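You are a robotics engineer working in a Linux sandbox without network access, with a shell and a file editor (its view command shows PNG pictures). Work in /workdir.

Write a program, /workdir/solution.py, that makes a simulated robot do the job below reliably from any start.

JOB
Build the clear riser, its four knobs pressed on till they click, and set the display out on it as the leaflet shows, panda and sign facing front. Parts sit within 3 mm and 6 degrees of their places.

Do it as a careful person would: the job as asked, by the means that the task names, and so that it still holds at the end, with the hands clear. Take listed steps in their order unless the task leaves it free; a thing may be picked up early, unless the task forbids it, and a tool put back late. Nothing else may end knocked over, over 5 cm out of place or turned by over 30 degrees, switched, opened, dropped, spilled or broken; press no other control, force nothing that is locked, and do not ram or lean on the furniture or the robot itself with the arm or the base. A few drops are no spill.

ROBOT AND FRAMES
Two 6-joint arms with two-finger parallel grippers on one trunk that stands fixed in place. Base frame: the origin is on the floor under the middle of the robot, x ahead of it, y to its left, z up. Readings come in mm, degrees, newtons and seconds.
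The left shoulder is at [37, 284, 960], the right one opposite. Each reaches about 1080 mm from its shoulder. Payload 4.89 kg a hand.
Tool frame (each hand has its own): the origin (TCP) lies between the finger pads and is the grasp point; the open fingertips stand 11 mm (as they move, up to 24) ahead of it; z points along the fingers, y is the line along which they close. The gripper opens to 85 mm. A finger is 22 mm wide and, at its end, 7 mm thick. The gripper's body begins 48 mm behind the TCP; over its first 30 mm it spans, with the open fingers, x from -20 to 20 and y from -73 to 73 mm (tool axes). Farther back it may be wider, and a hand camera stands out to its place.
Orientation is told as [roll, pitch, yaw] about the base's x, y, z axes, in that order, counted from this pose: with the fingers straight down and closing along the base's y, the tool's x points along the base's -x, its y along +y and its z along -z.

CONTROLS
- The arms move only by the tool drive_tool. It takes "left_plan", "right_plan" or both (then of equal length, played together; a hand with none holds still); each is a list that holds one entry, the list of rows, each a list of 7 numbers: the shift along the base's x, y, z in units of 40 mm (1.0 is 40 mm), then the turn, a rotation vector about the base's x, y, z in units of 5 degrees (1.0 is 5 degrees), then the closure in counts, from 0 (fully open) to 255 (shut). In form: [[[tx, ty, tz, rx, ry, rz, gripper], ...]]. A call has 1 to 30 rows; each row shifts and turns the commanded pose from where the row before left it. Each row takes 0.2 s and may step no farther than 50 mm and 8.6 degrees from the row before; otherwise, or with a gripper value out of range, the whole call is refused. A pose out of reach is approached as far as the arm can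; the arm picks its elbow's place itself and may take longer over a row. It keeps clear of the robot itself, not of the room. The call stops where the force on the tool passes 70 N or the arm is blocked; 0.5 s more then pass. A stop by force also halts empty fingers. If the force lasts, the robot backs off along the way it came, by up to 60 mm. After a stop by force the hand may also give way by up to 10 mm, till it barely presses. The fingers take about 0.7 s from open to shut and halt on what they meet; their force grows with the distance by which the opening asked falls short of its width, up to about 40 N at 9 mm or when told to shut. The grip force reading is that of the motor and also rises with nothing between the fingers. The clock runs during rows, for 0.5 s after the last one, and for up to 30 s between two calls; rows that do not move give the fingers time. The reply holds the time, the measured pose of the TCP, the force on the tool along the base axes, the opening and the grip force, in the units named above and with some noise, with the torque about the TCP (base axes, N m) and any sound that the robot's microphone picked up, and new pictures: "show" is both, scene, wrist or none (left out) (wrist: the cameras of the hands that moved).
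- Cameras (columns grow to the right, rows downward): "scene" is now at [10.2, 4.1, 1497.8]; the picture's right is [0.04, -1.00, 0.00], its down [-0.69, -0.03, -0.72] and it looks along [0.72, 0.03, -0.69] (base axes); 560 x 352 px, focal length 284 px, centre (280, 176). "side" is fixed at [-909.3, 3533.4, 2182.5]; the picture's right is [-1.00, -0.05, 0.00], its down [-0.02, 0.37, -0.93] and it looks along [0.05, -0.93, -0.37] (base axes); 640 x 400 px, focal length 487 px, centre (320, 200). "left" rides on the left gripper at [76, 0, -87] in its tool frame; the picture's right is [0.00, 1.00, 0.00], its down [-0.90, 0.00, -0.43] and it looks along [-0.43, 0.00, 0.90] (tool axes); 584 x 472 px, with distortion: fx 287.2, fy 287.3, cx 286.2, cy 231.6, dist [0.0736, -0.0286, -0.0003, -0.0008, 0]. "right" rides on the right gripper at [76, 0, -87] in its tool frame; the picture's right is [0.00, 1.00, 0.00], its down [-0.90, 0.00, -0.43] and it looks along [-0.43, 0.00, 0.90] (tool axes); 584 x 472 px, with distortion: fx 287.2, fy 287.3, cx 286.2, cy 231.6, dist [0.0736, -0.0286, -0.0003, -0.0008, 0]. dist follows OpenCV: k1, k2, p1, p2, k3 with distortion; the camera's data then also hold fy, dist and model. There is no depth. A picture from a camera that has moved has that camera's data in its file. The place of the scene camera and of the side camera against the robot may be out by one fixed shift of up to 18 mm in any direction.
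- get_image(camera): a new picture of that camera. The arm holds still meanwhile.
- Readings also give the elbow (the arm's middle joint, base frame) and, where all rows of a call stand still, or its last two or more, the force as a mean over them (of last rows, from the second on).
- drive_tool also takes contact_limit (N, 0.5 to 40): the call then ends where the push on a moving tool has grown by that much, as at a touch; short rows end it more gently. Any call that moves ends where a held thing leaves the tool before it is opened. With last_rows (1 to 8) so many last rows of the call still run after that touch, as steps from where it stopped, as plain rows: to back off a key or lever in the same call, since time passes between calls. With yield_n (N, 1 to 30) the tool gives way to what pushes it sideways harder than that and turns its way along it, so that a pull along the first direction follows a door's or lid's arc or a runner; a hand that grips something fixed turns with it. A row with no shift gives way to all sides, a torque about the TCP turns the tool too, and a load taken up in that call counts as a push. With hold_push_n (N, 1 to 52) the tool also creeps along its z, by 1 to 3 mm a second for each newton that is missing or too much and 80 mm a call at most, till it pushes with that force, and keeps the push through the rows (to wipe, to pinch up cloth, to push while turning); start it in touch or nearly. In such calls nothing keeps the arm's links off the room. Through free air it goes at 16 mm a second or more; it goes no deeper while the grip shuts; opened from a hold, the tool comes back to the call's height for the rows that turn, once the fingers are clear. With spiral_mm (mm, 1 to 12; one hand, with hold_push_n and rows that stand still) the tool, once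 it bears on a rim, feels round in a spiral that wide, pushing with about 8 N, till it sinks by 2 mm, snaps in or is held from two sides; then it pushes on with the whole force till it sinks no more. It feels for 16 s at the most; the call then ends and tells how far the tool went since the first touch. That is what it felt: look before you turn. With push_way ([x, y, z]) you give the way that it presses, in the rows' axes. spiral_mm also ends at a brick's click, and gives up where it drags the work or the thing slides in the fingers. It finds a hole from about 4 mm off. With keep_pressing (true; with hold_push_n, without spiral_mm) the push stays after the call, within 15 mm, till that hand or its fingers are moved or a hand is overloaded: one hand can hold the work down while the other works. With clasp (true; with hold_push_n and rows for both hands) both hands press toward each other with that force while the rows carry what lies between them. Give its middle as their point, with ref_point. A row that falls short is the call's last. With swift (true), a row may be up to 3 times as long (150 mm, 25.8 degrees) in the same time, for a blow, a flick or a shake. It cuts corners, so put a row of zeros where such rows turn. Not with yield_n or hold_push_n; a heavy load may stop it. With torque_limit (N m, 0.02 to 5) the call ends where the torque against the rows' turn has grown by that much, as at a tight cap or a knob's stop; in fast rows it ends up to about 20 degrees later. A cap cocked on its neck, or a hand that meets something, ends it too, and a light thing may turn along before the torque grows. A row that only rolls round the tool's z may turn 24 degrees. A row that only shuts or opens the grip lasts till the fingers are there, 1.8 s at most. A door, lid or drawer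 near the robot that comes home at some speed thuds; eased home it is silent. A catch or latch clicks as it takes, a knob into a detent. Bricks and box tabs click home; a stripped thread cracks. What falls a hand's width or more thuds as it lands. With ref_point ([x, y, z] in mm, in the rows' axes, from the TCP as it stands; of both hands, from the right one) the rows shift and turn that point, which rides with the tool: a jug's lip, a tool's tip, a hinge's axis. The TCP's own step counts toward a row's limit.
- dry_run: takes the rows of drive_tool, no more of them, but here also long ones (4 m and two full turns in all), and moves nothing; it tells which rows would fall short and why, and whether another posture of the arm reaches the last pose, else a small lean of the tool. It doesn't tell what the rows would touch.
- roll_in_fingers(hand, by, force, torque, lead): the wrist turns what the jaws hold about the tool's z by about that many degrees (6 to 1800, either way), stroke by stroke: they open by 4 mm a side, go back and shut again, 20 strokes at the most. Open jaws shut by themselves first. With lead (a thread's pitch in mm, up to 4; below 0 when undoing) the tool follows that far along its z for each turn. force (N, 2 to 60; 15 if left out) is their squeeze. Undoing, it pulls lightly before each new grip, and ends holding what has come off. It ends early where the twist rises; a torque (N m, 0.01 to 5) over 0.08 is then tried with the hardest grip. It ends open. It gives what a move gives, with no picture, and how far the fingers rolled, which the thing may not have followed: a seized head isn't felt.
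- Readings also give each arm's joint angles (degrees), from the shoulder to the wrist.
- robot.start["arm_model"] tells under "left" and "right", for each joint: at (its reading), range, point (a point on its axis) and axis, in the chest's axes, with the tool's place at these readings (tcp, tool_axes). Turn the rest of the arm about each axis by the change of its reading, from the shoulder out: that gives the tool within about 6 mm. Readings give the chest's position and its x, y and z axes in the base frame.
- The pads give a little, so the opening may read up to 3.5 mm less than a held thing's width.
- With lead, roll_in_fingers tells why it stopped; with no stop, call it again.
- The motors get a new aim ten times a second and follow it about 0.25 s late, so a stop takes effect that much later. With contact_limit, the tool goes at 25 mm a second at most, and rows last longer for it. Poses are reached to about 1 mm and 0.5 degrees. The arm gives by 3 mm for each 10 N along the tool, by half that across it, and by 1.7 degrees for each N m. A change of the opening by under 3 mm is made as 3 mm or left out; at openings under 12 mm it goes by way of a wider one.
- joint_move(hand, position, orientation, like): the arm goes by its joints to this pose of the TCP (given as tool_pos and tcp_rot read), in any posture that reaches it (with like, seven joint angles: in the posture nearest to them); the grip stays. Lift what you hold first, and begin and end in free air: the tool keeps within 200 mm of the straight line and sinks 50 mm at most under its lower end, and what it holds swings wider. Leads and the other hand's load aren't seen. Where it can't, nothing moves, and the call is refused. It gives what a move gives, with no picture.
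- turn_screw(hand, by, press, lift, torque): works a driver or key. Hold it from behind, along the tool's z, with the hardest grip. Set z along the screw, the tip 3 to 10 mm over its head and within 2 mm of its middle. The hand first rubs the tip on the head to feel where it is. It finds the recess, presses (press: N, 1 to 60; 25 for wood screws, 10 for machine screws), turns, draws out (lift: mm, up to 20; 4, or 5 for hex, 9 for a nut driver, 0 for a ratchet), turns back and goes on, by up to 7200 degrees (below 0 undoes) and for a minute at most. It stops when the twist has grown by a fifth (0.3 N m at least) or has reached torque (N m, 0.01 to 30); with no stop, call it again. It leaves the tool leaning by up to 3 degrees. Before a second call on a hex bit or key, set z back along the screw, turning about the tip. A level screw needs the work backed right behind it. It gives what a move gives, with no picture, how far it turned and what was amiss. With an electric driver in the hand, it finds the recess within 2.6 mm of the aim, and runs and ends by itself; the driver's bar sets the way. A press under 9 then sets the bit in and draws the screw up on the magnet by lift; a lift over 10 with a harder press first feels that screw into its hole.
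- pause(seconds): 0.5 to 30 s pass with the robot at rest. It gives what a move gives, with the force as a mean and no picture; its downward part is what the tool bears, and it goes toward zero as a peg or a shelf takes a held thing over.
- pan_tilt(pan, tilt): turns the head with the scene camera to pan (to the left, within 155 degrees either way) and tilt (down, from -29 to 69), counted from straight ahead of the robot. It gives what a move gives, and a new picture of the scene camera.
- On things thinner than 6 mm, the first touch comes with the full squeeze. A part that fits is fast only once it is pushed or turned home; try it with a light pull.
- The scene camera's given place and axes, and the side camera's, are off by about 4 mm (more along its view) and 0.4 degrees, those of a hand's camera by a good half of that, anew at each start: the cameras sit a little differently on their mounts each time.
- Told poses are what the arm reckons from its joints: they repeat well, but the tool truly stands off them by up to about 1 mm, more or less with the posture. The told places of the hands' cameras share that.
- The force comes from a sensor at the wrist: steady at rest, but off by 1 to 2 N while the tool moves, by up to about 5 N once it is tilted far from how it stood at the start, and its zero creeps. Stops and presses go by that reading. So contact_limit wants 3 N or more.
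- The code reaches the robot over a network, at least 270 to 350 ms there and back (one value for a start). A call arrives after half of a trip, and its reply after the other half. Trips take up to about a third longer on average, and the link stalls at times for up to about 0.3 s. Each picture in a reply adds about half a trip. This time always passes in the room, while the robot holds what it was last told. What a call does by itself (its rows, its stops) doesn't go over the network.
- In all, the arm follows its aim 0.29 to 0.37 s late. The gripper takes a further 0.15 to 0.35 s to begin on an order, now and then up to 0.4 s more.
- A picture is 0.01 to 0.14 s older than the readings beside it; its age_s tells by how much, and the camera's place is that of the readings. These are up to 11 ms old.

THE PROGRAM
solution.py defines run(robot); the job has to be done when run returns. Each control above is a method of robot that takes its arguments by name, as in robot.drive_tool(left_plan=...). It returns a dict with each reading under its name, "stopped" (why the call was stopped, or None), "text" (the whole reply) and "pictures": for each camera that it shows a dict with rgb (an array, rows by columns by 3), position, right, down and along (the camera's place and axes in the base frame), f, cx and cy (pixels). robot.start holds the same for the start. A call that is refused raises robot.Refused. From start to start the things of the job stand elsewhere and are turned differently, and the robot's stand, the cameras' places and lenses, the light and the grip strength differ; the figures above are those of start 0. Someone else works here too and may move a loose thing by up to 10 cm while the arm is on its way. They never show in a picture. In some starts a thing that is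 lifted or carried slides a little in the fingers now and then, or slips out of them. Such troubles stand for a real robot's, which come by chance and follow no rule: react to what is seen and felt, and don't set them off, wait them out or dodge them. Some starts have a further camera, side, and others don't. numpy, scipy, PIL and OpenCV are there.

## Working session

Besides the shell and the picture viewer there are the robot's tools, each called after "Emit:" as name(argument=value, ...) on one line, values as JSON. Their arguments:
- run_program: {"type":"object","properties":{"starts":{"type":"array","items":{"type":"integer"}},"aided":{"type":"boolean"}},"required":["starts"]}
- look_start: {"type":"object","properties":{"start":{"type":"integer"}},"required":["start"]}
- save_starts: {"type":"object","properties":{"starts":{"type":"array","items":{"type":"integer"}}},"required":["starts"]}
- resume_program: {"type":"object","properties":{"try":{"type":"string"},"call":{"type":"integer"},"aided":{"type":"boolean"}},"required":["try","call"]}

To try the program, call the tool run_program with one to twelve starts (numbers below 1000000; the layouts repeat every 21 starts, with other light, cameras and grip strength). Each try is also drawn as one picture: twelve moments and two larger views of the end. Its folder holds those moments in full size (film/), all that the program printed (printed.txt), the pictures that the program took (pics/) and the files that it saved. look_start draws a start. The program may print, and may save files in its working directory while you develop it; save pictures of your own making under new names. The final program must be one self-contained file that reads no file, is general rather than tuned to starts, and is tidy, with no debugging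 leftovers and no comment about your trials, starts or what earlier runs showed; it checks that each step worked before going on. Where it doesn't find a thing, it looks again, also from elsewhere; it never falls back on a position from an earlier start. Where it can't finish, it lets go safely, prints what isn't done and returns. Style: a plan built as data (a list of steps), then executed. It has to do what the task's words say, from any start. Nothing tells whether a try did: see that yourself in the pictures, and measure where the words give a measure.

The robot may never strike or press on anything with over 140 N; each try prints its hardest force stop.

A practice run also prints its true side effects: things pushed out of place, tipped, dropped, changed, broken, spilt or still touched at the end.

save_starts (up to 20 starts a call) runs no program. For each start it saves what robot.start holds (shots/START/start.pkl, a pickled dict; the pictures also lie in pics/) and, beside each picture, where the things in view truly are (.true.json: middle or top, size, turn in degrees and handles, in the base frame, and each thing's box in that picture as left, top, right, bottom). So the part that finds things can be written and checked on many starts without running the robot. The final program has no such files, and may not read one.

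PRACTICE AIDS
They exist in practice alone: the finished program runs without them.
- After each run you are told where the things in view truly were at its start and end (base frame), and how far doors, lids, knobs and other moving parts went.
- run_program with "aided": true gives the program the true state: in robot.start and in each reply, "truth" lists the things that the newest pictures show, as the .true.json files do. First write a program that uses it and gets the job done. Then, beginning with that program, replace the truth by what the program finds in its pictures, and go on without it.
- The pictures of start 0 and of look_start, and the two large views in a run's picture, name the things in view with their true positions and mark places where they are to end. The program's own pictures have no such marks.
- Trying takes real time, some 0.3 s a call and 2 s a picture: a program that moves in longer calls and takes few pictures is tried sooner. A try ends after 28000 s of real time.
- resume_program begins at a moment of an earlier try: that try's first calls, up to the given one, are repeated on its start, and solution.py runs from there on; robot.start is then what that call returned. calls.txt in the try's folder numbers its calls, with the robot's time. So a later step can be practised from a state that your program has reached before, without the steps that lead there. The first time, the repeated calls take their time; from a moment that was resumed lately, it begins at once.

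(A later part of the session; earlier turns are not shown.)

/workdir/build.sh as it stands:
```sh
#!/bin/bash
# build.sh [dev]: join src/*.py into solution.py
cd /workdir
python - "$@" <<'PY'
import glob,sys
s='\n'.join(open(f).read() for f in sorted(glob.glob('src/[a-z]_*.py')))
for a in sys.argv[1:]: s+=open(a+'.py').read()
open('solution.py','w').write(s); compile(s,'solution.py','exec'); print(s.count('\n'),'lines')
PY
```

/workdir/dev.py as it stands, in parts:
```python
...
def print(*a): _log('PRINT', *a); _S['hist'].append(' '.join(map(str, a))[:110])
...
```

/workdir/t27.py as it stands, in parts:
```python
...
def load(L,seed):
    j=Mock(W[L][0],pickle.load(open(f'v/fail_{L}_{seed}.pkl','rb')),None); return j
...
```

```bash
cd /workdir && cat t60.py | head -40; for d in runs/029_start* runs/033_start*; do grep GRADE $d/log.txt | sed 's/.*GRADE//; s/[a-z]* unseen; //g; s/BAD post far y0 t0; //g' | cut -c1-170; done
```

```text
from tv import *
import collections
E=collections.defaultdict(list)
for d in sorted(sum([glob.glob(f'runs/{r}_start*') for r in sys.argv[1:]],[])):
    try: T=pickle.load(open(d+'/endtruth.pkl','rb'))
    except Exception: continue
    get=lambda n:[o for o in T if n in o['name'] and 'block' not in o['name'] and 'rest' not in o['name']]
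    pl=get('plinth')[0]; P=level(*pl['centre'][:2],0,pl['yaw']); loc=lambda o:apply(inverse(P),[o['centre']])[0]
    want=[('post',(*a,803)) for a in POST_HOLES]
    pairs=[(np.array(w[:2]),min(get(n),key=lambda o:length(loc(o)-w))['centre'][:2]) for n,w in want if get(n)]
    pairs=[(a,b) for a,b in pairs if length(apply(P,[(*a,0)])[0,:2]-b)<5]
    if len(pairs)<4: continue
    f=least_squares(lambda v:np.concatenate([apply(P@level(v[0],v[1],0,v[2]),[(*a,0)])[0,:2]-b for a,b in pairs]),np.zeros(3)).x; P=P@level(f[0],f[1],0,f[2])
    m=lambda k:(MARKS[k][0],MARKS[k][1]+35.5); row={}
    for nm,n,w in [('plinth','plinth',(0,0,756)),('deck','deck',(0,35.5,860)),('gtub','tub',(*m('green tub'),894)),('rtub','tub',(*m('red tub'),894)),('panda','panda',(*m('panda'),890)),('dish','dish',(*m('dish'),860)),('sign','sign',(*SLOT,790))]+[(f'tr{y}','truffle',(m('dish')[0],m('dish')[1]+y,863.8)) for y in (0,29,-29)]+[(k,'tin',(*a,776.8)) for k,a in SOCKETS.items()]+[(f'post{i}','post',(*a,803)) for i,a in enumerate(POST_HOLES)]:
        if get(n):
            e=loc(min(get(n),key=lambda o:length(loc(o)-w)))-w
            if length(e)<6: row[nm]=e[:2]; E[nm].append(e[:2])
    for k in ('gtub','rtub','panda','dish'):
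        if k in row and 'deck' in row: E[k+'-deck'].append(row[k]-row['deck'])
for k,v in E.items(): v=np.array(v); print('%-11s n %d mean'%(k,len(v)),v.mean(0).round(2).tolist(),'sd',v.std(0).round(2).tolist(),'max %.1f'%length(v).max())
 sign unseen
 sign unseen
 BAD panda far y-1 t99; BAD truffle far y0 t0; BAD truffle far y0 t0; BAD truffle far y0 t0
 sign unseen
 sign unseen
 tin [1.7, 1.1, 0.2] y0 t0; deck [-1.6, -1.3, 0.0] y-0 t0
 tub [-0.8, 1.6, 0.0] y-0 t0; dish [-2.0, -0.5, 0.0] y-0 t0; truffle [-2.9, -0.5, 0.2] y0 t0; truffle [-2.0, -0.5, 0.2] y0 t0; truffle [-2.2, 0.5, 0.2] y0 t0
 tub [-2.0, -0.4, -0.0] y0 t0; truffle [-2.0, 1.6, 0.2] y0 t0
 sign unseen
 truffle [-1.9, -0.1, 0.2] y0 t0
 truffle [-1.8, -0.8, 0.2] y0 t0; truffle [-2.0, 0.2, 0.2] y0 t0
 BAD panda far y-174 t101; BAD truffle far y0 t0; BAD truffle far y0 t0; BAD truffle far y0 t0
 sign unseen
 sign unseen
 sign [-1.8, 0.2, 0.0] y-0 t0; truffle [-2.0, -0.2, 0.2] y0 t0; truffle [-2.0, -0.2, 0.2] y0 t0
 BAD post [-11.8, 6.5, 3.0] y0 t16; BAD post [4.2, 3.8, 1.0] y0 t8; BAD post [5.1, -0.6, 1.0] y0 t8; BAD knob far y0 t90; BAD knob far y0 t90; BAD knob far y0 t90; BAD kn
 truffle [-1.9, 0.7, 0.2] y0 t0; truffle [-1.9, -0.3, 0.2] y0 t0
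 sign unseen
 tub [-1.0, -1.8, 0.0] y-1 t0
 knob unseen
 sign unseen
 sign unseen
 tub [2.1, -0.3, 0.0] y0 t0
 truffle [-1.6, 1.2, 0.2] y0 t0
```

```bash
cd /workdir && ./build.sh dev >/dev/null && python t60.py 029 033; python - <<'E'
import json,glob
f=sorted(glob.glob('/workdir/start0/pics/*.json'));print(f)
import pickle
T=pickle.load(open('/workdir/runs/044_start129/endtruth.pkl','rb'))
for o in T:
    if 'truffle' in o['name'] or 'dish' in o['name']: print(o)
E
```

```text
plinth      n 20 mean [0.03, 0.28] sd [0.46, 0.25] max 1.1
deck        n 20 mean [-0.09, -0.61] sd [0.5, 0.46] max 1.6
gtub        n 20 mean [0.14, 0.43] sd [0.68, 0.73] max 2.0
rtub        n 20 mean [0.15, 0.16] sd [0.96, 0.93] max 2.1
panda       n 18 mean [0.44, 0.4] sd [0.69, 0.58] max 1.7
dish        n 20 mean [0.0, 0.03] sd [0.76, 0.58] max 1.8
tr0         n 18 mean [-0.43, 0.12] sd [0.83, 0.85] max 2.2
tr29        n 18 mean [-0.5, 0.46] sd [0.93, 0.51] max 2.6
tr-29       n 18 mean [-0.52, 0.56] sd [0.73, 0.66] max 2.7
yellow      n 20 mean [0.25, 0.75] sd [0.54, 0.71] max 2.0
orange      n 20 mean [0.6, 0.87] sd [0.67, 0.44] max 2.5
blue        n 20 mean [0.4, 0.65] sd [0.61, 0.56] max 2.1
post0       n 20 mean [0.16, -0.04] sd [0.37, 0.23] max 1.0
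post1       n 20 mean [-0.22, -0.13] sd [0.31, 0.3] max 1.0
post2       n 20 mean [0.15, 0.06] sd [0.31, 0.22] max 0.7
post3       n 20 mean [-0.08, 0.11] sd [0.33, 0.33] max 0.8
gtub-deck   n 20 mean [0.23, 1.05] sd [0.69, 0.62] max 2.2
rtub-deck   n 20 mean [0.24, 0.78] sd [1.09, 0.98] max 3.5
panda-deck  n 18 mean [0.56, 1.01] sd [0.57, 0.79] max 2.7
dish-deck   n 20 mean [0.09, 0.65] sd [0.71, 0.62] max 2.2
sign        n 1 mean [0.78, -0.52] sd [0.0, 0.0] max 0.9
['/workdir/start0/pics/000_left.json', '/workdir/start0/pics/000_right.json', '/workdir/start0/pics/000_scene.json', '/workdir/start0/pics/000_side.json']
{'name': 'oblong sweet dish', 'centre': [842.0, -137.0, 860.0], 'size': [56.0, 102.0, 20.0], 'yaw': -89.0, 'tilt': 0, 'foot_top_z': [850.0, 870.0]}
{'name': 'foil truffle', 'centre': [841.0, -137.0, 864.0], 'size': [22.0, 22.0, 20.0], 'yaw': -42.0, 'tilt': 0, 'foot_top_z': [854.0, 873.0]}
{'name': 'foil truffle', 'centre': [870.0, -135.0, 864.0], 'size': [22.0, 22.0, 20.0], 'yaw': 79.0, 'tilt': 0, 'foot_top_z': [854.0, 873.0]}
{'name': 'foil truffle', 'centre': [813.0, -137.0, 864.0], 'size': [22.0, 22.0, 20.0], 'yaw': 4.0, 'tilt': 0, 'foot_top_z': [854.0, 873.0]}
```

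View /workdir/runs/042_start126/film.png

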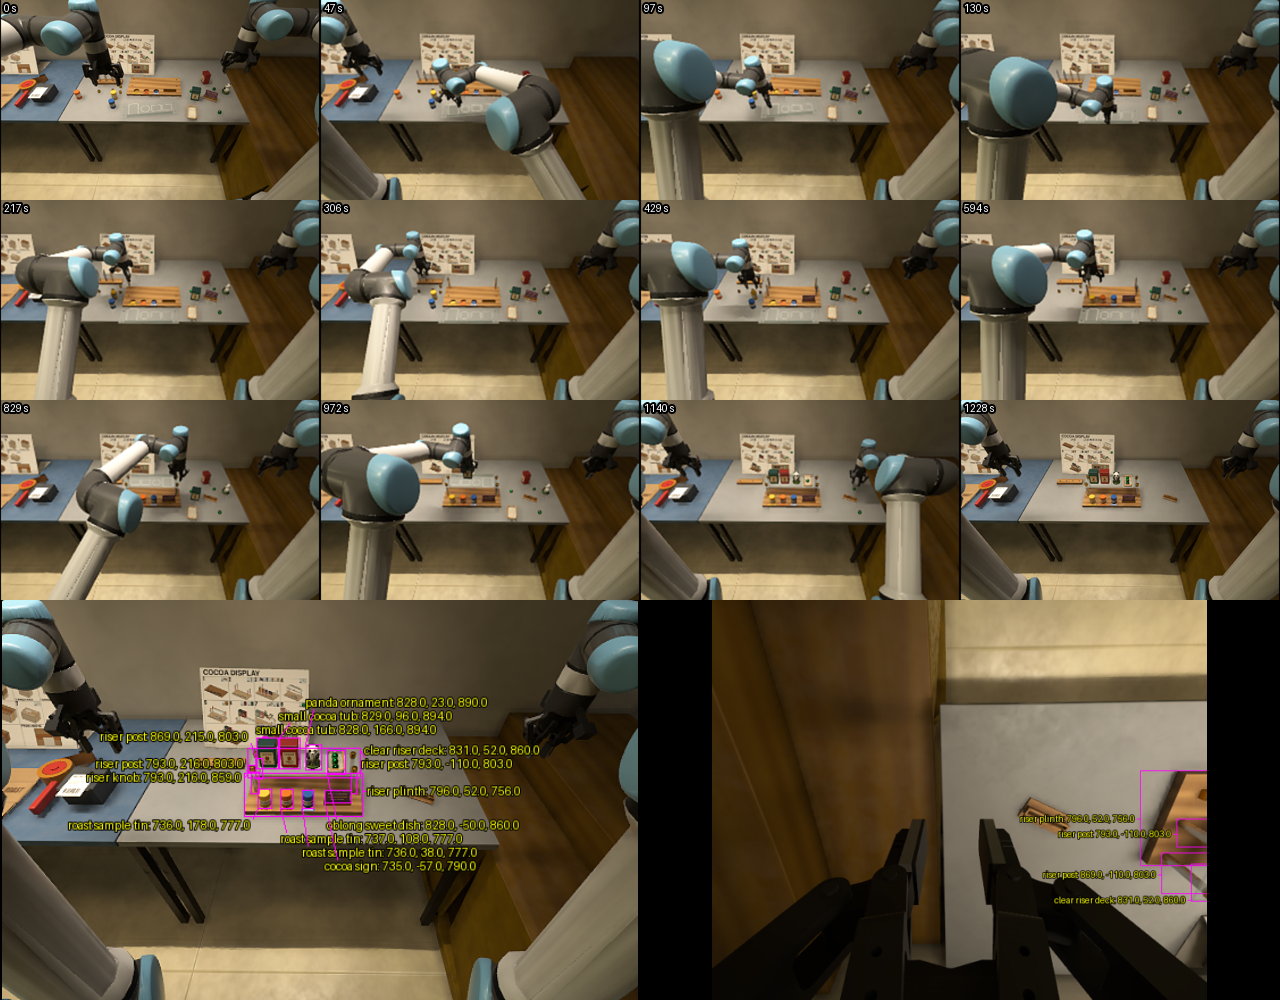

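```bash
cd /workdir && ls runs/042_start126 | grep -v '^p[0-9]'; ls runs/042_start126/film; cat runs/042_start126/printed.txt | head
```

```text
calls.txt
end.pkl
film
film.png
log.txt
pics
printed.txt
solution.py
00_0s.png
01_47s.png
02_97s.png
03_130s.png
04_217s.png
05_306s.png
06_429s.png
07_594s.png
08_829s.png
09_972s.png
10_1140s.png
11_1228s.png
1 setbacks; ['The riser is built and the display is set out.']
```

```bash
cd /workdir && cat build.sh && wc -l src/*.py && cat src/a_geometry.py src/b_shapes.py
```

```text
#!/bin/bash
# build.sh [dev]: join src/*.py into solution.py
cd /workdir
python - "$@" <<'PY'
import glob,sys
s='\n'.join(open(f).read() for f in sorted(glob.glob('src/[a-z]_*.py')))
for a in sys.argv[1:]: s+=open(a+'.py').read()
open('solution.py','w').write(s); compile(s,'solution.py','exec'); print(s.count('\n'),'lines')
PY
  121 src/a_geometry.py
  362 src/b_shapes.py
  465 src/c_vision.py
  272 src/d_space.py
   97 src/e_hands.py
  200 src/f_scene.py
  611 src/g_job.py
 2128 total
"""Build the clear riser and set the cocoa display out on it as the leaflet shows.

The hand cameras find every part and are calibrated on the deck's printed outlines. The plinth
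is drawn to where both arms reach it. Each step of PLAN then looks at its part, chooses a grasp
that is free at both ends, carries the part low, seats it by touch and looks at the result.
Lengths are in mm, angles in degrees, forces in newtons; poses are 4x4 matrices in the base frame.
"""
from contextlib import suppress
from dataclasses import dataclass, field
from functools import cache, cached_property
from itertools import compress, islice, product

import cv2
import numpy as np
from scipy.ndimage import map_coordinates
from scipy.optimize import least_squares
from scipy.spatial import ConvexHull
from scipy.spatial.transform import Rotation

TABLE = 740.0
X, Y, Z = np.eye(3)
inverse = np.linalg.inv


class Setback(Exception):
    """An attempt went wrong in a way that another look and another try may mend."""


# ------------------------------------------------------------------------------------ geometry

def length(vectors):
    return np.linalg.norm(vectors, axis=-1)


def frame(position=(0, 0, 0), rotation=np.eye(3)):
    """Poses from positions and rotation matrices; leading axes broadcast."""
    position, rotation = np.asarray(position, float), np.asarray(rotation, float)
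    poses = np.zeros(np.broadcast_shapes(position.shape[:-1], rotation.shape[:-2]) + (4, 4))
    poses[..., :3, :3], poses[..., :3, 3], poses[..., 3, 3] = rotation, position, 1
    return poses


def turned(vectors):
    """Poses that only turn, by these rotation vectors."""
    vectors = np.asarray(vectors, float)
    matrices = Rotation.from_rotvec(vectors.reshape(-1, 3), degrees=True).as_matrix()
    return frame(rotation=matrices.reshape(vectors.shape[:-1] + (3, 3)))


def about(axis, angles):
    return turned(np.multiply.outer(angles, axis))


def level(x, y, z, yaw=0):
    return frame(np.stack(np.broadcast_arrays(x, y, z), -1)) @ about(Z, yaw)


def raised(poses, height):
    return frame(np.multiply.outer(height, Z)) @ poses


def nudged(pose, change, pivot=(0, 0, 0)):
    """The pose shifted by change[:3] and turned by change[3:] about a pivot, in its own axes."""
    return pose @ frame(np.add(pivot, change[:3])) @ turned(change[3:]) @ frame(np.negative(pivot))


def apply(poses, points):
    return np.asarray(points) @ poses[..., :3, :3].swapaxes(-1, -2) + poses[..., None, :3, 3]


def place_of(poses):
    return poses[..., :3, 3]


def yaw_of(poses):
    return np.degrees(np.arctan2(poses[..., 1, 0], poses[..., 0, 0]))


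def tilt_of(poses):
    return np.degrees(np.arccos(np.clip(poses[..., 2, 2], -1, 1)))


def angle_between(first, second):
    trace = (first[..., :3, :3] * second[..., :3, :3]).sum((-1, -2))
    return np.degrees(np.arccos(np.clip((trace - 1) / 2, -1, 1)))


def close(first, second, limit):
    """Whether two poses differ by less than so many mm and as many degrees."""
    return max(length(place_of(first) - place_of(second)), angle_between(first, second)) < limit


def wrap(angles):
    return (angles + 180) % 360 - 180


def grid(*axes):
    """All combinations of the values, one array for each axis."""
    return [a.ravel() for a in np.meshgrid(*axes, indexing="ij")]


def outline(half_x, half_y, corner):
    """The corners of a rounded rectangle."""
    arc = np.radians(np.linspace(0, 90, 7 if corner > 6 else 3))
    quarter = np.c_[half_x - corner * (1 - np.cos(arc)), half_y - corner * (1 - np.sin(arc))]
    return np.vstack([quarter, quarter[::-1] * (-1, 1), -quarter, quarter[::-1] * (1, -1)])


def spread_over(spans, spacing):
    """Where evenly spaced points fall on a chain of spans: on which span, and at what share."""
    walked = np.r_[0, np.cumsum(spans)]
    stops = np.arange(0, walked[-1], spacing)
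    span = np.searchsorted(walked, stops, "right") - 1
    return span, ((stops - walked[span]) / spans[span])[:, None]


def trace(corners, spacing):
    """Evenly spaced points around a polygon."""
    sides = np.roll(corners, -1, 0) - corners
    side, share = spread_over(length(sides), spacing)
    return corners[side] + share * sides[side]

# -------------------------------------------------------------------------------------- shapes
# A thing's origin is the middle of its underside and its front is its own -y side.

@dataclass(eq=False)
class Part:
    """A convex piece of a thing. Its role is "solid", "support" (things may stand on it),
    "print" (a flat patch), "line" (a printed outline) or "clear" (solid, but not to be seen)."""
    colour: str
    points: np.ndarray
    role: str = "solid"

    @cached_property
    def hull(self):
        return ConvexHull(self.points)

    @cached_property
    def planes(self):
        return np.unique(self.hull.equations.round(4), axis=0)

    def silhouette(self, eye):
        """The two ends of each edge that parts the facets facing the eye from the others."""
        hull = self.hull
        facing = hull.equations[:, :3] @ eye + hull.equations[:, 3] > 0
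        facet, corner = np.nonzero(facing[:, None] & ~facing[hull.neighbors])
        return [self.points[hull.simplices[facet, (corner + i) % 3]] for i in (1, 2)]

    def moved(self, pose):
        return Part(self.colour, apply(pose, self.points), self.role)

    def contains(self, points):
        return (points @ self.planes[:, :3].T + self.planes[:, 3]).max(-1) < -0.05

    def crossed(self, starts, ways, first, last):
        """Whether the lines start + t * way pass through the part, for t from first to last."""
        outside = starts @ self.planes[:, :3].T + self.planes[:, 3] + 0.6
        rate = ways @ self.planes[:, :3].T + 1e-9
        crossing = -outside / rate
        enters = np.where(rate < 0, crossing, first).max(-1).clip(min=first)
        return enters < np.where(rate > 0, crossing, last).min(-1).clip(max=last)

    def surface(self, count):
        """Points spread over the surface, and their normals."""
        if self.role == "line":
            ring = self.points[:len(self.points) // 2]
            points = trace(ring, length(ring - np.roll(ring, 1, 0)).sum() / count)
            return points, np.tile(Z, (len(points), 1))
        corners = self.points[self.hull.simplices]
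        area = np.cumsum(length(np.cross(*(corners[:, 1:] - corners[:, :1]).swapaxes(0, 1))))
        facet = np.searchsorted(area, (np.arange(count) + 0.5) / count * area[-1])
        weights = np.random.default_rng(0).dirichlet((1, 1, 1), count)
        return np.einsum("nk,nkd->nd", weights, corners[facet]), self.hull.equations[facet, :3]


def slab(colour, half_x, half_y, bottom, top, at=(0, 0), corner=0.2, role="solid"):
    ring = outline(half_x, half_y, corner) + at
    faces = [np.c_[ring, np.full(len(ring), z)] for z in (top, bottom)]
    return Part(colour, np.vstack(faces), role)


def soft_box(colour, half_x, half_y, bottom, top, radius):
    """A box with all of its edges rounded."""
    insets = [(radius * (1 - np.cos(a)), radius * (1 - np.sin(a))) for a in np.radians([0, 45, 80])]
    slabs = [slab("", half_x - side, half_y - side, bottom + end, top - end, corner=radius - side)
             for side, end in insets]
    return Part(colour, np.vstack([part.points for part in slabs]))


def lathe(colour, profile, at=(0, 0), role="solid"):
    angles = np.radians(np.arange(0, 360, 15))
    rings = [np.c_[r * np.cos(angles), r * np.sin(angles), np.full(24, z)] for r, z in profile]
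    return Part(colour, np.vstack(rings) + (*at, 0), role)


def drum(colour, radius, bottom, top, at=(0, 0), role="solid"):
    return lathe(colour, [(radius, top), (radius, bottom)], at, role)


def egg(colour, centre, radii, turn=(0, 0, 0)):
    ball = lathe(colour, [(np.cos(a), np.sin(a)) for a in np.radians(np.arange(-80, 90, 20))])
    rotation = Rotation.from_euler("xyz", turn, degrees=True).as_matrix()
    return Part(colour, ball.points * radii).moved(frame(centre, rotation))


# The ways of resting, by how far the thing has tipped over and has rolled about its own axis.
RESTS = {"upright": (0, 0), "on its head": (150, 0), "upside down": (180, 0),
         **{f"lying {roll}": (90, roll) for roll in range(0, 360, 45)}}
LYING = list(RESTS)[3:]
PROPPED = 73                # the tilt of a post that lies with one end on the plinth or the rack


@cache
def tipped(rest):
    return about(Y, RESTS[rest][0]) @ about(Z, RESTS[rest][1])


@dataclass(eq=False)
class Shape:
    """What a kind of thing looks like, and the ways in which it comes to rest on level ground,
    the one in which it is set down first. It looks the same again after a turn by `repeat`."""
    parts: list
    repeat: int = 360
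    rests: tuple = ("upright",)

    @cached_property
    def points(self):
        return np.vstack([part.points for part in self.parts])

    @cached_property
    def middle(self):
        return (self.points.min(0) + self.points.max(0)) / 2

    @cached_property
    def radius(self):
        return length(self.points - self.middle).max()

    @cache
    def resting(self, rest):
        """Its pose over the origin when it rests this way: rocked till its weight lies lowest."""
        if rest == "upright":
            return frame()
        pose = about(Y, PROPPED)
        if rest != "propped":
            poses = turned(np.transpose(grid(*[np.arange(-12, 13)] * 2, 0))) @ tipped(rest)
            below = poses[:, 2, :3] @ (self.samples[0].mean(0) - self.points).T
            pose = poses[(below.max(1) + 0.03 * angle_between(poses, tipped(rest))).argmin()]
        pose = pose @ frame(-self.middle)
        return raised(pose, -apply(pose, self.points)[:, 2].min())

    @cached_property
    def solids(self):
        return [part for part in self.parts if part.role in ("solid", "support")]

    @cached_property
    def samples(self):
        """Points on the visible surface, with their normals and the bits of their colours."""
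        coloured = [part for part in self.parts if part.colour]
        total = sum(part.hull.area ** 0.5 for part in coloured)
        found = []
        for part in coloured:
            points, normals = part.surface(int(260 * part.hull.area ** 0.5 / total))
            bare = np.ones(len(points), bool)
            for other in self.parts:
                if other.role not in ("clear", "line"):
                    bare &= ~other.contains(points)
            found.append((points[bare], normals[bare], np.full(bare.sum(), bits_of(part))))
        return [np.concatenate(column) for column in zip(*found)]


POST_HOLES = [(-163, 73.5), (163, 73.5), (-163, -2.5), (163, -2.5)]
SOCKETS = {"yellow": (-125, -60), "orange": (-55, -60), "blue": (15, -60)}
SLOT = (110, -60)
MARKS = {"green tub": (-112, -3.1), "red tub": (-43, -3.1), "panda": (28.1, -3.1),
         "dish": (103.2, -3.1)}
RACK_HOLES = [(x, 0) for x in (-72, -24, 24, 72)]
PLINTH_TOP, RACK_TOP, DECK_TOP, DISH_FLOOR, SHOULDER = 20, 18, 5, 4, 98


def plinth_shape():
    flat = dict(bottom=PLINTH_TOP - 0.1, top=PLINTH_TOP + 0.1, role="print")
    parts = [slab("wood", 189.8, 94.7, 0, PLINTH_TOP, role="support"),
             slab("brass", 44.8, 8, PLINTH_TOP, PLINTH_TOP + 12, SLOT)]
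    parts += [drum("", 3.9, at=at, **flat) for at in POST_HOLES]
    for colour, (x, y) in SOCKETS.items():
        parts += [drum(colour, 19.6, at=(x, y), **flat),
                  slab(colour, 22, 6.8, at=(x, y - 28.1), **flat)]
    return Shape(parts)


def deck_shape():
    line = dict(bottom=DECK_TOP - 0.5, top=DECK_TOP - 0.4, role="line")
    return Shape([slab("line", 30.3, 24.3, at=MARKS["green tub"], corner=4, **line),
                  slab("line", 30.3, 24.3, at=MARKS["red tub"], corner=4, **line),
                  drum("line", 27.4, at=MARKS["panda"], **line),
                  slab("line", 29.3, 51.3, at=MARKS["dish"], corner=4, **line),
                  slab("", 180, 57.5, 0, DECK_TOP, role="clear"),
                  slab("", 148, 2, DECK_TOP, 30, (0, 55.5), role="clear")])


def tin_shape(colour):
    return Shape([drum(colour, 17.6, 0, 49.5), drum(colour, 18.3, 49.5, 61.5),
                  drum("label", 17.8, 19, 40, role="print")], 15, ("upright", "lying 0"))


def tub_shape(colour):
    return Shape([soft_box(colour, 27.4, 21.3, 0, 84, 3.4), soft_box(colour, 29, 23, 76.6, 88, 3.9),
                  slab("label", 20.1, 21.5, 15.6, 60.8, role="print")],
                 180, ("upright", "lying 0", "lying 90"))


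def dish_shape():
    walls = [slab("", 1.5, 48, 0, 20, (x, 0), role="clear") for x in (-26.3, 26.3)]
    walls += [slab("", 25, 1.5, 0, 20, (0, y), role="clear") for y in (-49.3, 49.3)]
    return Shape([slab("rim", 26.5, 49.4, 19.7, 19.8, corner=11, role="line"), *walls,
                  slab("paper glare", 20, 43, 0, DISH_FLOOR - 1, corner=8, role="floor")],
                 180, ("upright", "upside down", "lying 0"))


def panda_shape():
    parts = [drum("lawn", 26.3, 0, 5.5), egg("paper glare", (0, 2.9, 26.4), (20.3, 18, 21.7)),
             egg("paper glare", (0, -0.2, 58.9), (18.7, 16.4, 16.4))]
    for side in (-1, 1):
        parts += [egg("black", (side * 13.1, 0.6, 73.2), (5.6, 2.7, 5.8)),
                  egg("black", (side * 6.3, -13, 59.5), (4.5, 3, 5)),
                  egg("black", (side * 15.1, -6.2, 36.8), (5.8, 12.6, 6), (21.5, 0, -19.5 * side)),
                  egg("black", (side * 12.4, -14.7, 15.5), (8.2, 10.6, 6.9))]
    return Shape(parts, rests=("upright", *LYING))


def leaflet_shape():
    parts = [slab("paper label", 211, 1.5, 1, 70, role="print"), slab("", 212, 1, 0, 304)]
    return Shape([part.moved(about(X, -29.5)) for part in parts])


SHAPES = {
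    "plinth": plinth_shape(),
    "deck": deck_shape(),
    "leaflet": leaflet_shape(),
    "rack": Shape([slab("wood", 95, 25, 0, RACK_TOP, role="support")], repeat=180),
    "holder": Shape([slab("wood", 45, 22, 0, 6), slab("wood", 45, 8, 6, 18)], repeat=180),
    "post": Shape([drum("gleam", 3.6, 0, 13), drum("gleam", 7.5, 13, SHOULDER),
                   drum("gleam", 7.5, SHOULDER - 0.1, SHOULDER + 0.1, role="print"),
                   lathe("gleam", [(3.8, SHOULDER), (3.8, 112), (2.6, 113.3)])], 15,
                  ("lying 0", "propped")),
    "sign": Shape([slab("purple", 40, 2, 0, 60)],
                  rests=("lying 270", "lying 90", "upright", "lying 0")),
    "knob": Shape([lathe("brass", [(10, 0), (9.9, 13.5), (9, 16.3), (5.5, 18)]),
                   drum("black", 4, -0.1, 0.1, role="print")],
                  15, ("upright", "lying 0", "upside down")),
    "dish": dish_shape(),
    "panda": panda_shape(),
    "truffle": Shape([lathe("foil", [(10.6, 0), (10.8, 7), (10.6, 11), (9.3, 14.5), (6.3, 17.3),
                                     (2.5, 19.5)]), drum("foil", 10.6, -0.1, 0.1, role="print")],
                     15, ("upright", "lying 0", "on its head")),
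    **{f"{colour} tin": tin_shape(colour) for colour in SOCKETS},
    **{f"{colour} tub": tub_shape(colour) for colour in ("green", "red")},
}
PORTABLE = set(SHAPES) - {"plinth", "deck", "leaflet", "rack", "holder"}
SIGN_IN_HOLDER = frame((0, 0, 6))
SHAPES["sign in holder"] = Shape(
    [SHAPES["sign"].parts[0].moved(SIGN_IN_HOLDER), *SHAPES["holder"].parts], repeat=180)


class Thing:
    """Something on the table. It moves along with the thing that it is `on`, and its `rim` tells
    how deep it sits in a hole of that thing, or over a peg."""

    def __init__(self, kind, pose, on=None, rim=0, lost=False):
        self.kind, self.on, self.rim, self.lost = kind, on, rim, lost
        self.pose, self.misses = pose, 0
        self.measured = False       # whether its yaw is known better than one picture tells it
        self.seats = []             # where it was last bound for, and where it was taken from

    @property
    def pose(self):
        return self.on.pose @ self.local if self.on else self.local

    @pose.setter
    def pose(self, pose):
        self.local = inverse(self.on.pose) @ pose if self.on else pose

    @property
    def seat(self):
        return Seat(self.on, self.local, self.rim)

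    def lose(self):
        self.lost, self.seats = True, [self.seat]

    def turn_toward(self, pose):
        """Where a half turn leaves it looking the same, take the turn nearer to this pose."""
        if self.shape.repeat == 180 and self.rest == "upright":
            self.pose = self.pose @ about(Z, 180 * (angle_between(self.pose, pose) > 90))

    def attach(self, base):
        pose, self.on = self.pose, base
        self.pose = pose

    @property
    def shape(self):
        return SHAPES[self.kind]

    @property
    def centre(self):
        return apply(self.pose, [self.shape.middle])[0]

    @property
    def rest(self):
        up = self.pose[2]
        return max(RESTS, key=lambda rest: tipped(rest)[2] @ up)

    @property
    def lies(self):
        return 0 < RESTS[self.rest][0] < 180

    @property
    def shows_yaw(self):
        return self.shape.repeat > 15 or self.lies

    @property
    def loose(self):
        return self.kind in PORTABLE and self.on is None

    @property
    def stack(self):
        """The bodies that can shift on their own, from the table up to the one it belongs to."""
        return (self.on.stack if self.on else []) + ([] if self.rim else [self])

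    def rides_on(self, other):
        return self is other or (self.on is not None and self.on.rides_on(other))


@dataclass
class Seat:
    """A place for a thing, in the frame of the thing under it or, without one, on the table."""
    base: Thing
    place: np.ndarray
    rim: float = 0

    @property
    def pose(self):
        return self.base.pose @ self.place if self.base else self.place

    def holds(self, thing):
        """Whether the thing sits here, well within what the job allows."""
        miss, repeat = inverse(self.pose) @ thing.pose, thing.shape.repeat
        turn = abs((yaw_of(miss) + repeat / 2) % repeat - repeat / 2) * thing.shows_yaw
        near = length(place_of(miss)) < (3 if thing.kind == "deck" or thing.misses > 1 else 2)
        return thing.on is self.base and near and max(turn, tilt_of(miss)) < 4

    def receive(self, thing):
        thing.on, thing.local, thing.rim, thing.measured = self.base, self.place, self.rim, False


# --------------------------------------------------------------------------------- the gripper

OPEN = 85.3


def fingertip(opening):
    """How far the fingertips stand ahead of the TCP; they swing forward as they close."""
    return np.sqrt(57.5 ** 2 - (opening / 2 - 5.5) ** 2) - 33


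def finger_parts(opening):
    """Pad, back and knuckle of both fingers in the tool frame, from rows of
    (half width, inner y, outer y, z)."""
    y, tip = opening / 2, fingertip(opening)
    pad = [(11, y, y + 7.3, tip), (11, y, y + 7.3, tip - 37.5)]
    back = [(8, y + 7, y + 11, tip - 6), (8, y + 7, y + 12.7, tip - 8),
            (11, y + 7, y + 14, tip - 37.5)]
    knuckle = [(13.5, y + 3, y + 14, tip - 37.5), (19.5, y + 2, y + 31, tip - 49),
               (19.5, 8, 62 + y / 4, -75)]
    return [Part("", np.array([(sx * half, sy * edge, z) for half, *edges, z in rows
                               for edge in edges for sx in (-1, 1)]))
            for rows in (pad, back, knuckle) for sy in (-1, 1)]


PALM = slab("", 22, 30, -80, -49)
WRIST = [drum("", 42, -150, -80), slab("", 30, 26, -125, -72, (72, 0)),
         slab("", 12, 26, -120, -68, (-48, 0))]
FOREARM = drum("", 62, -300, -150)
```

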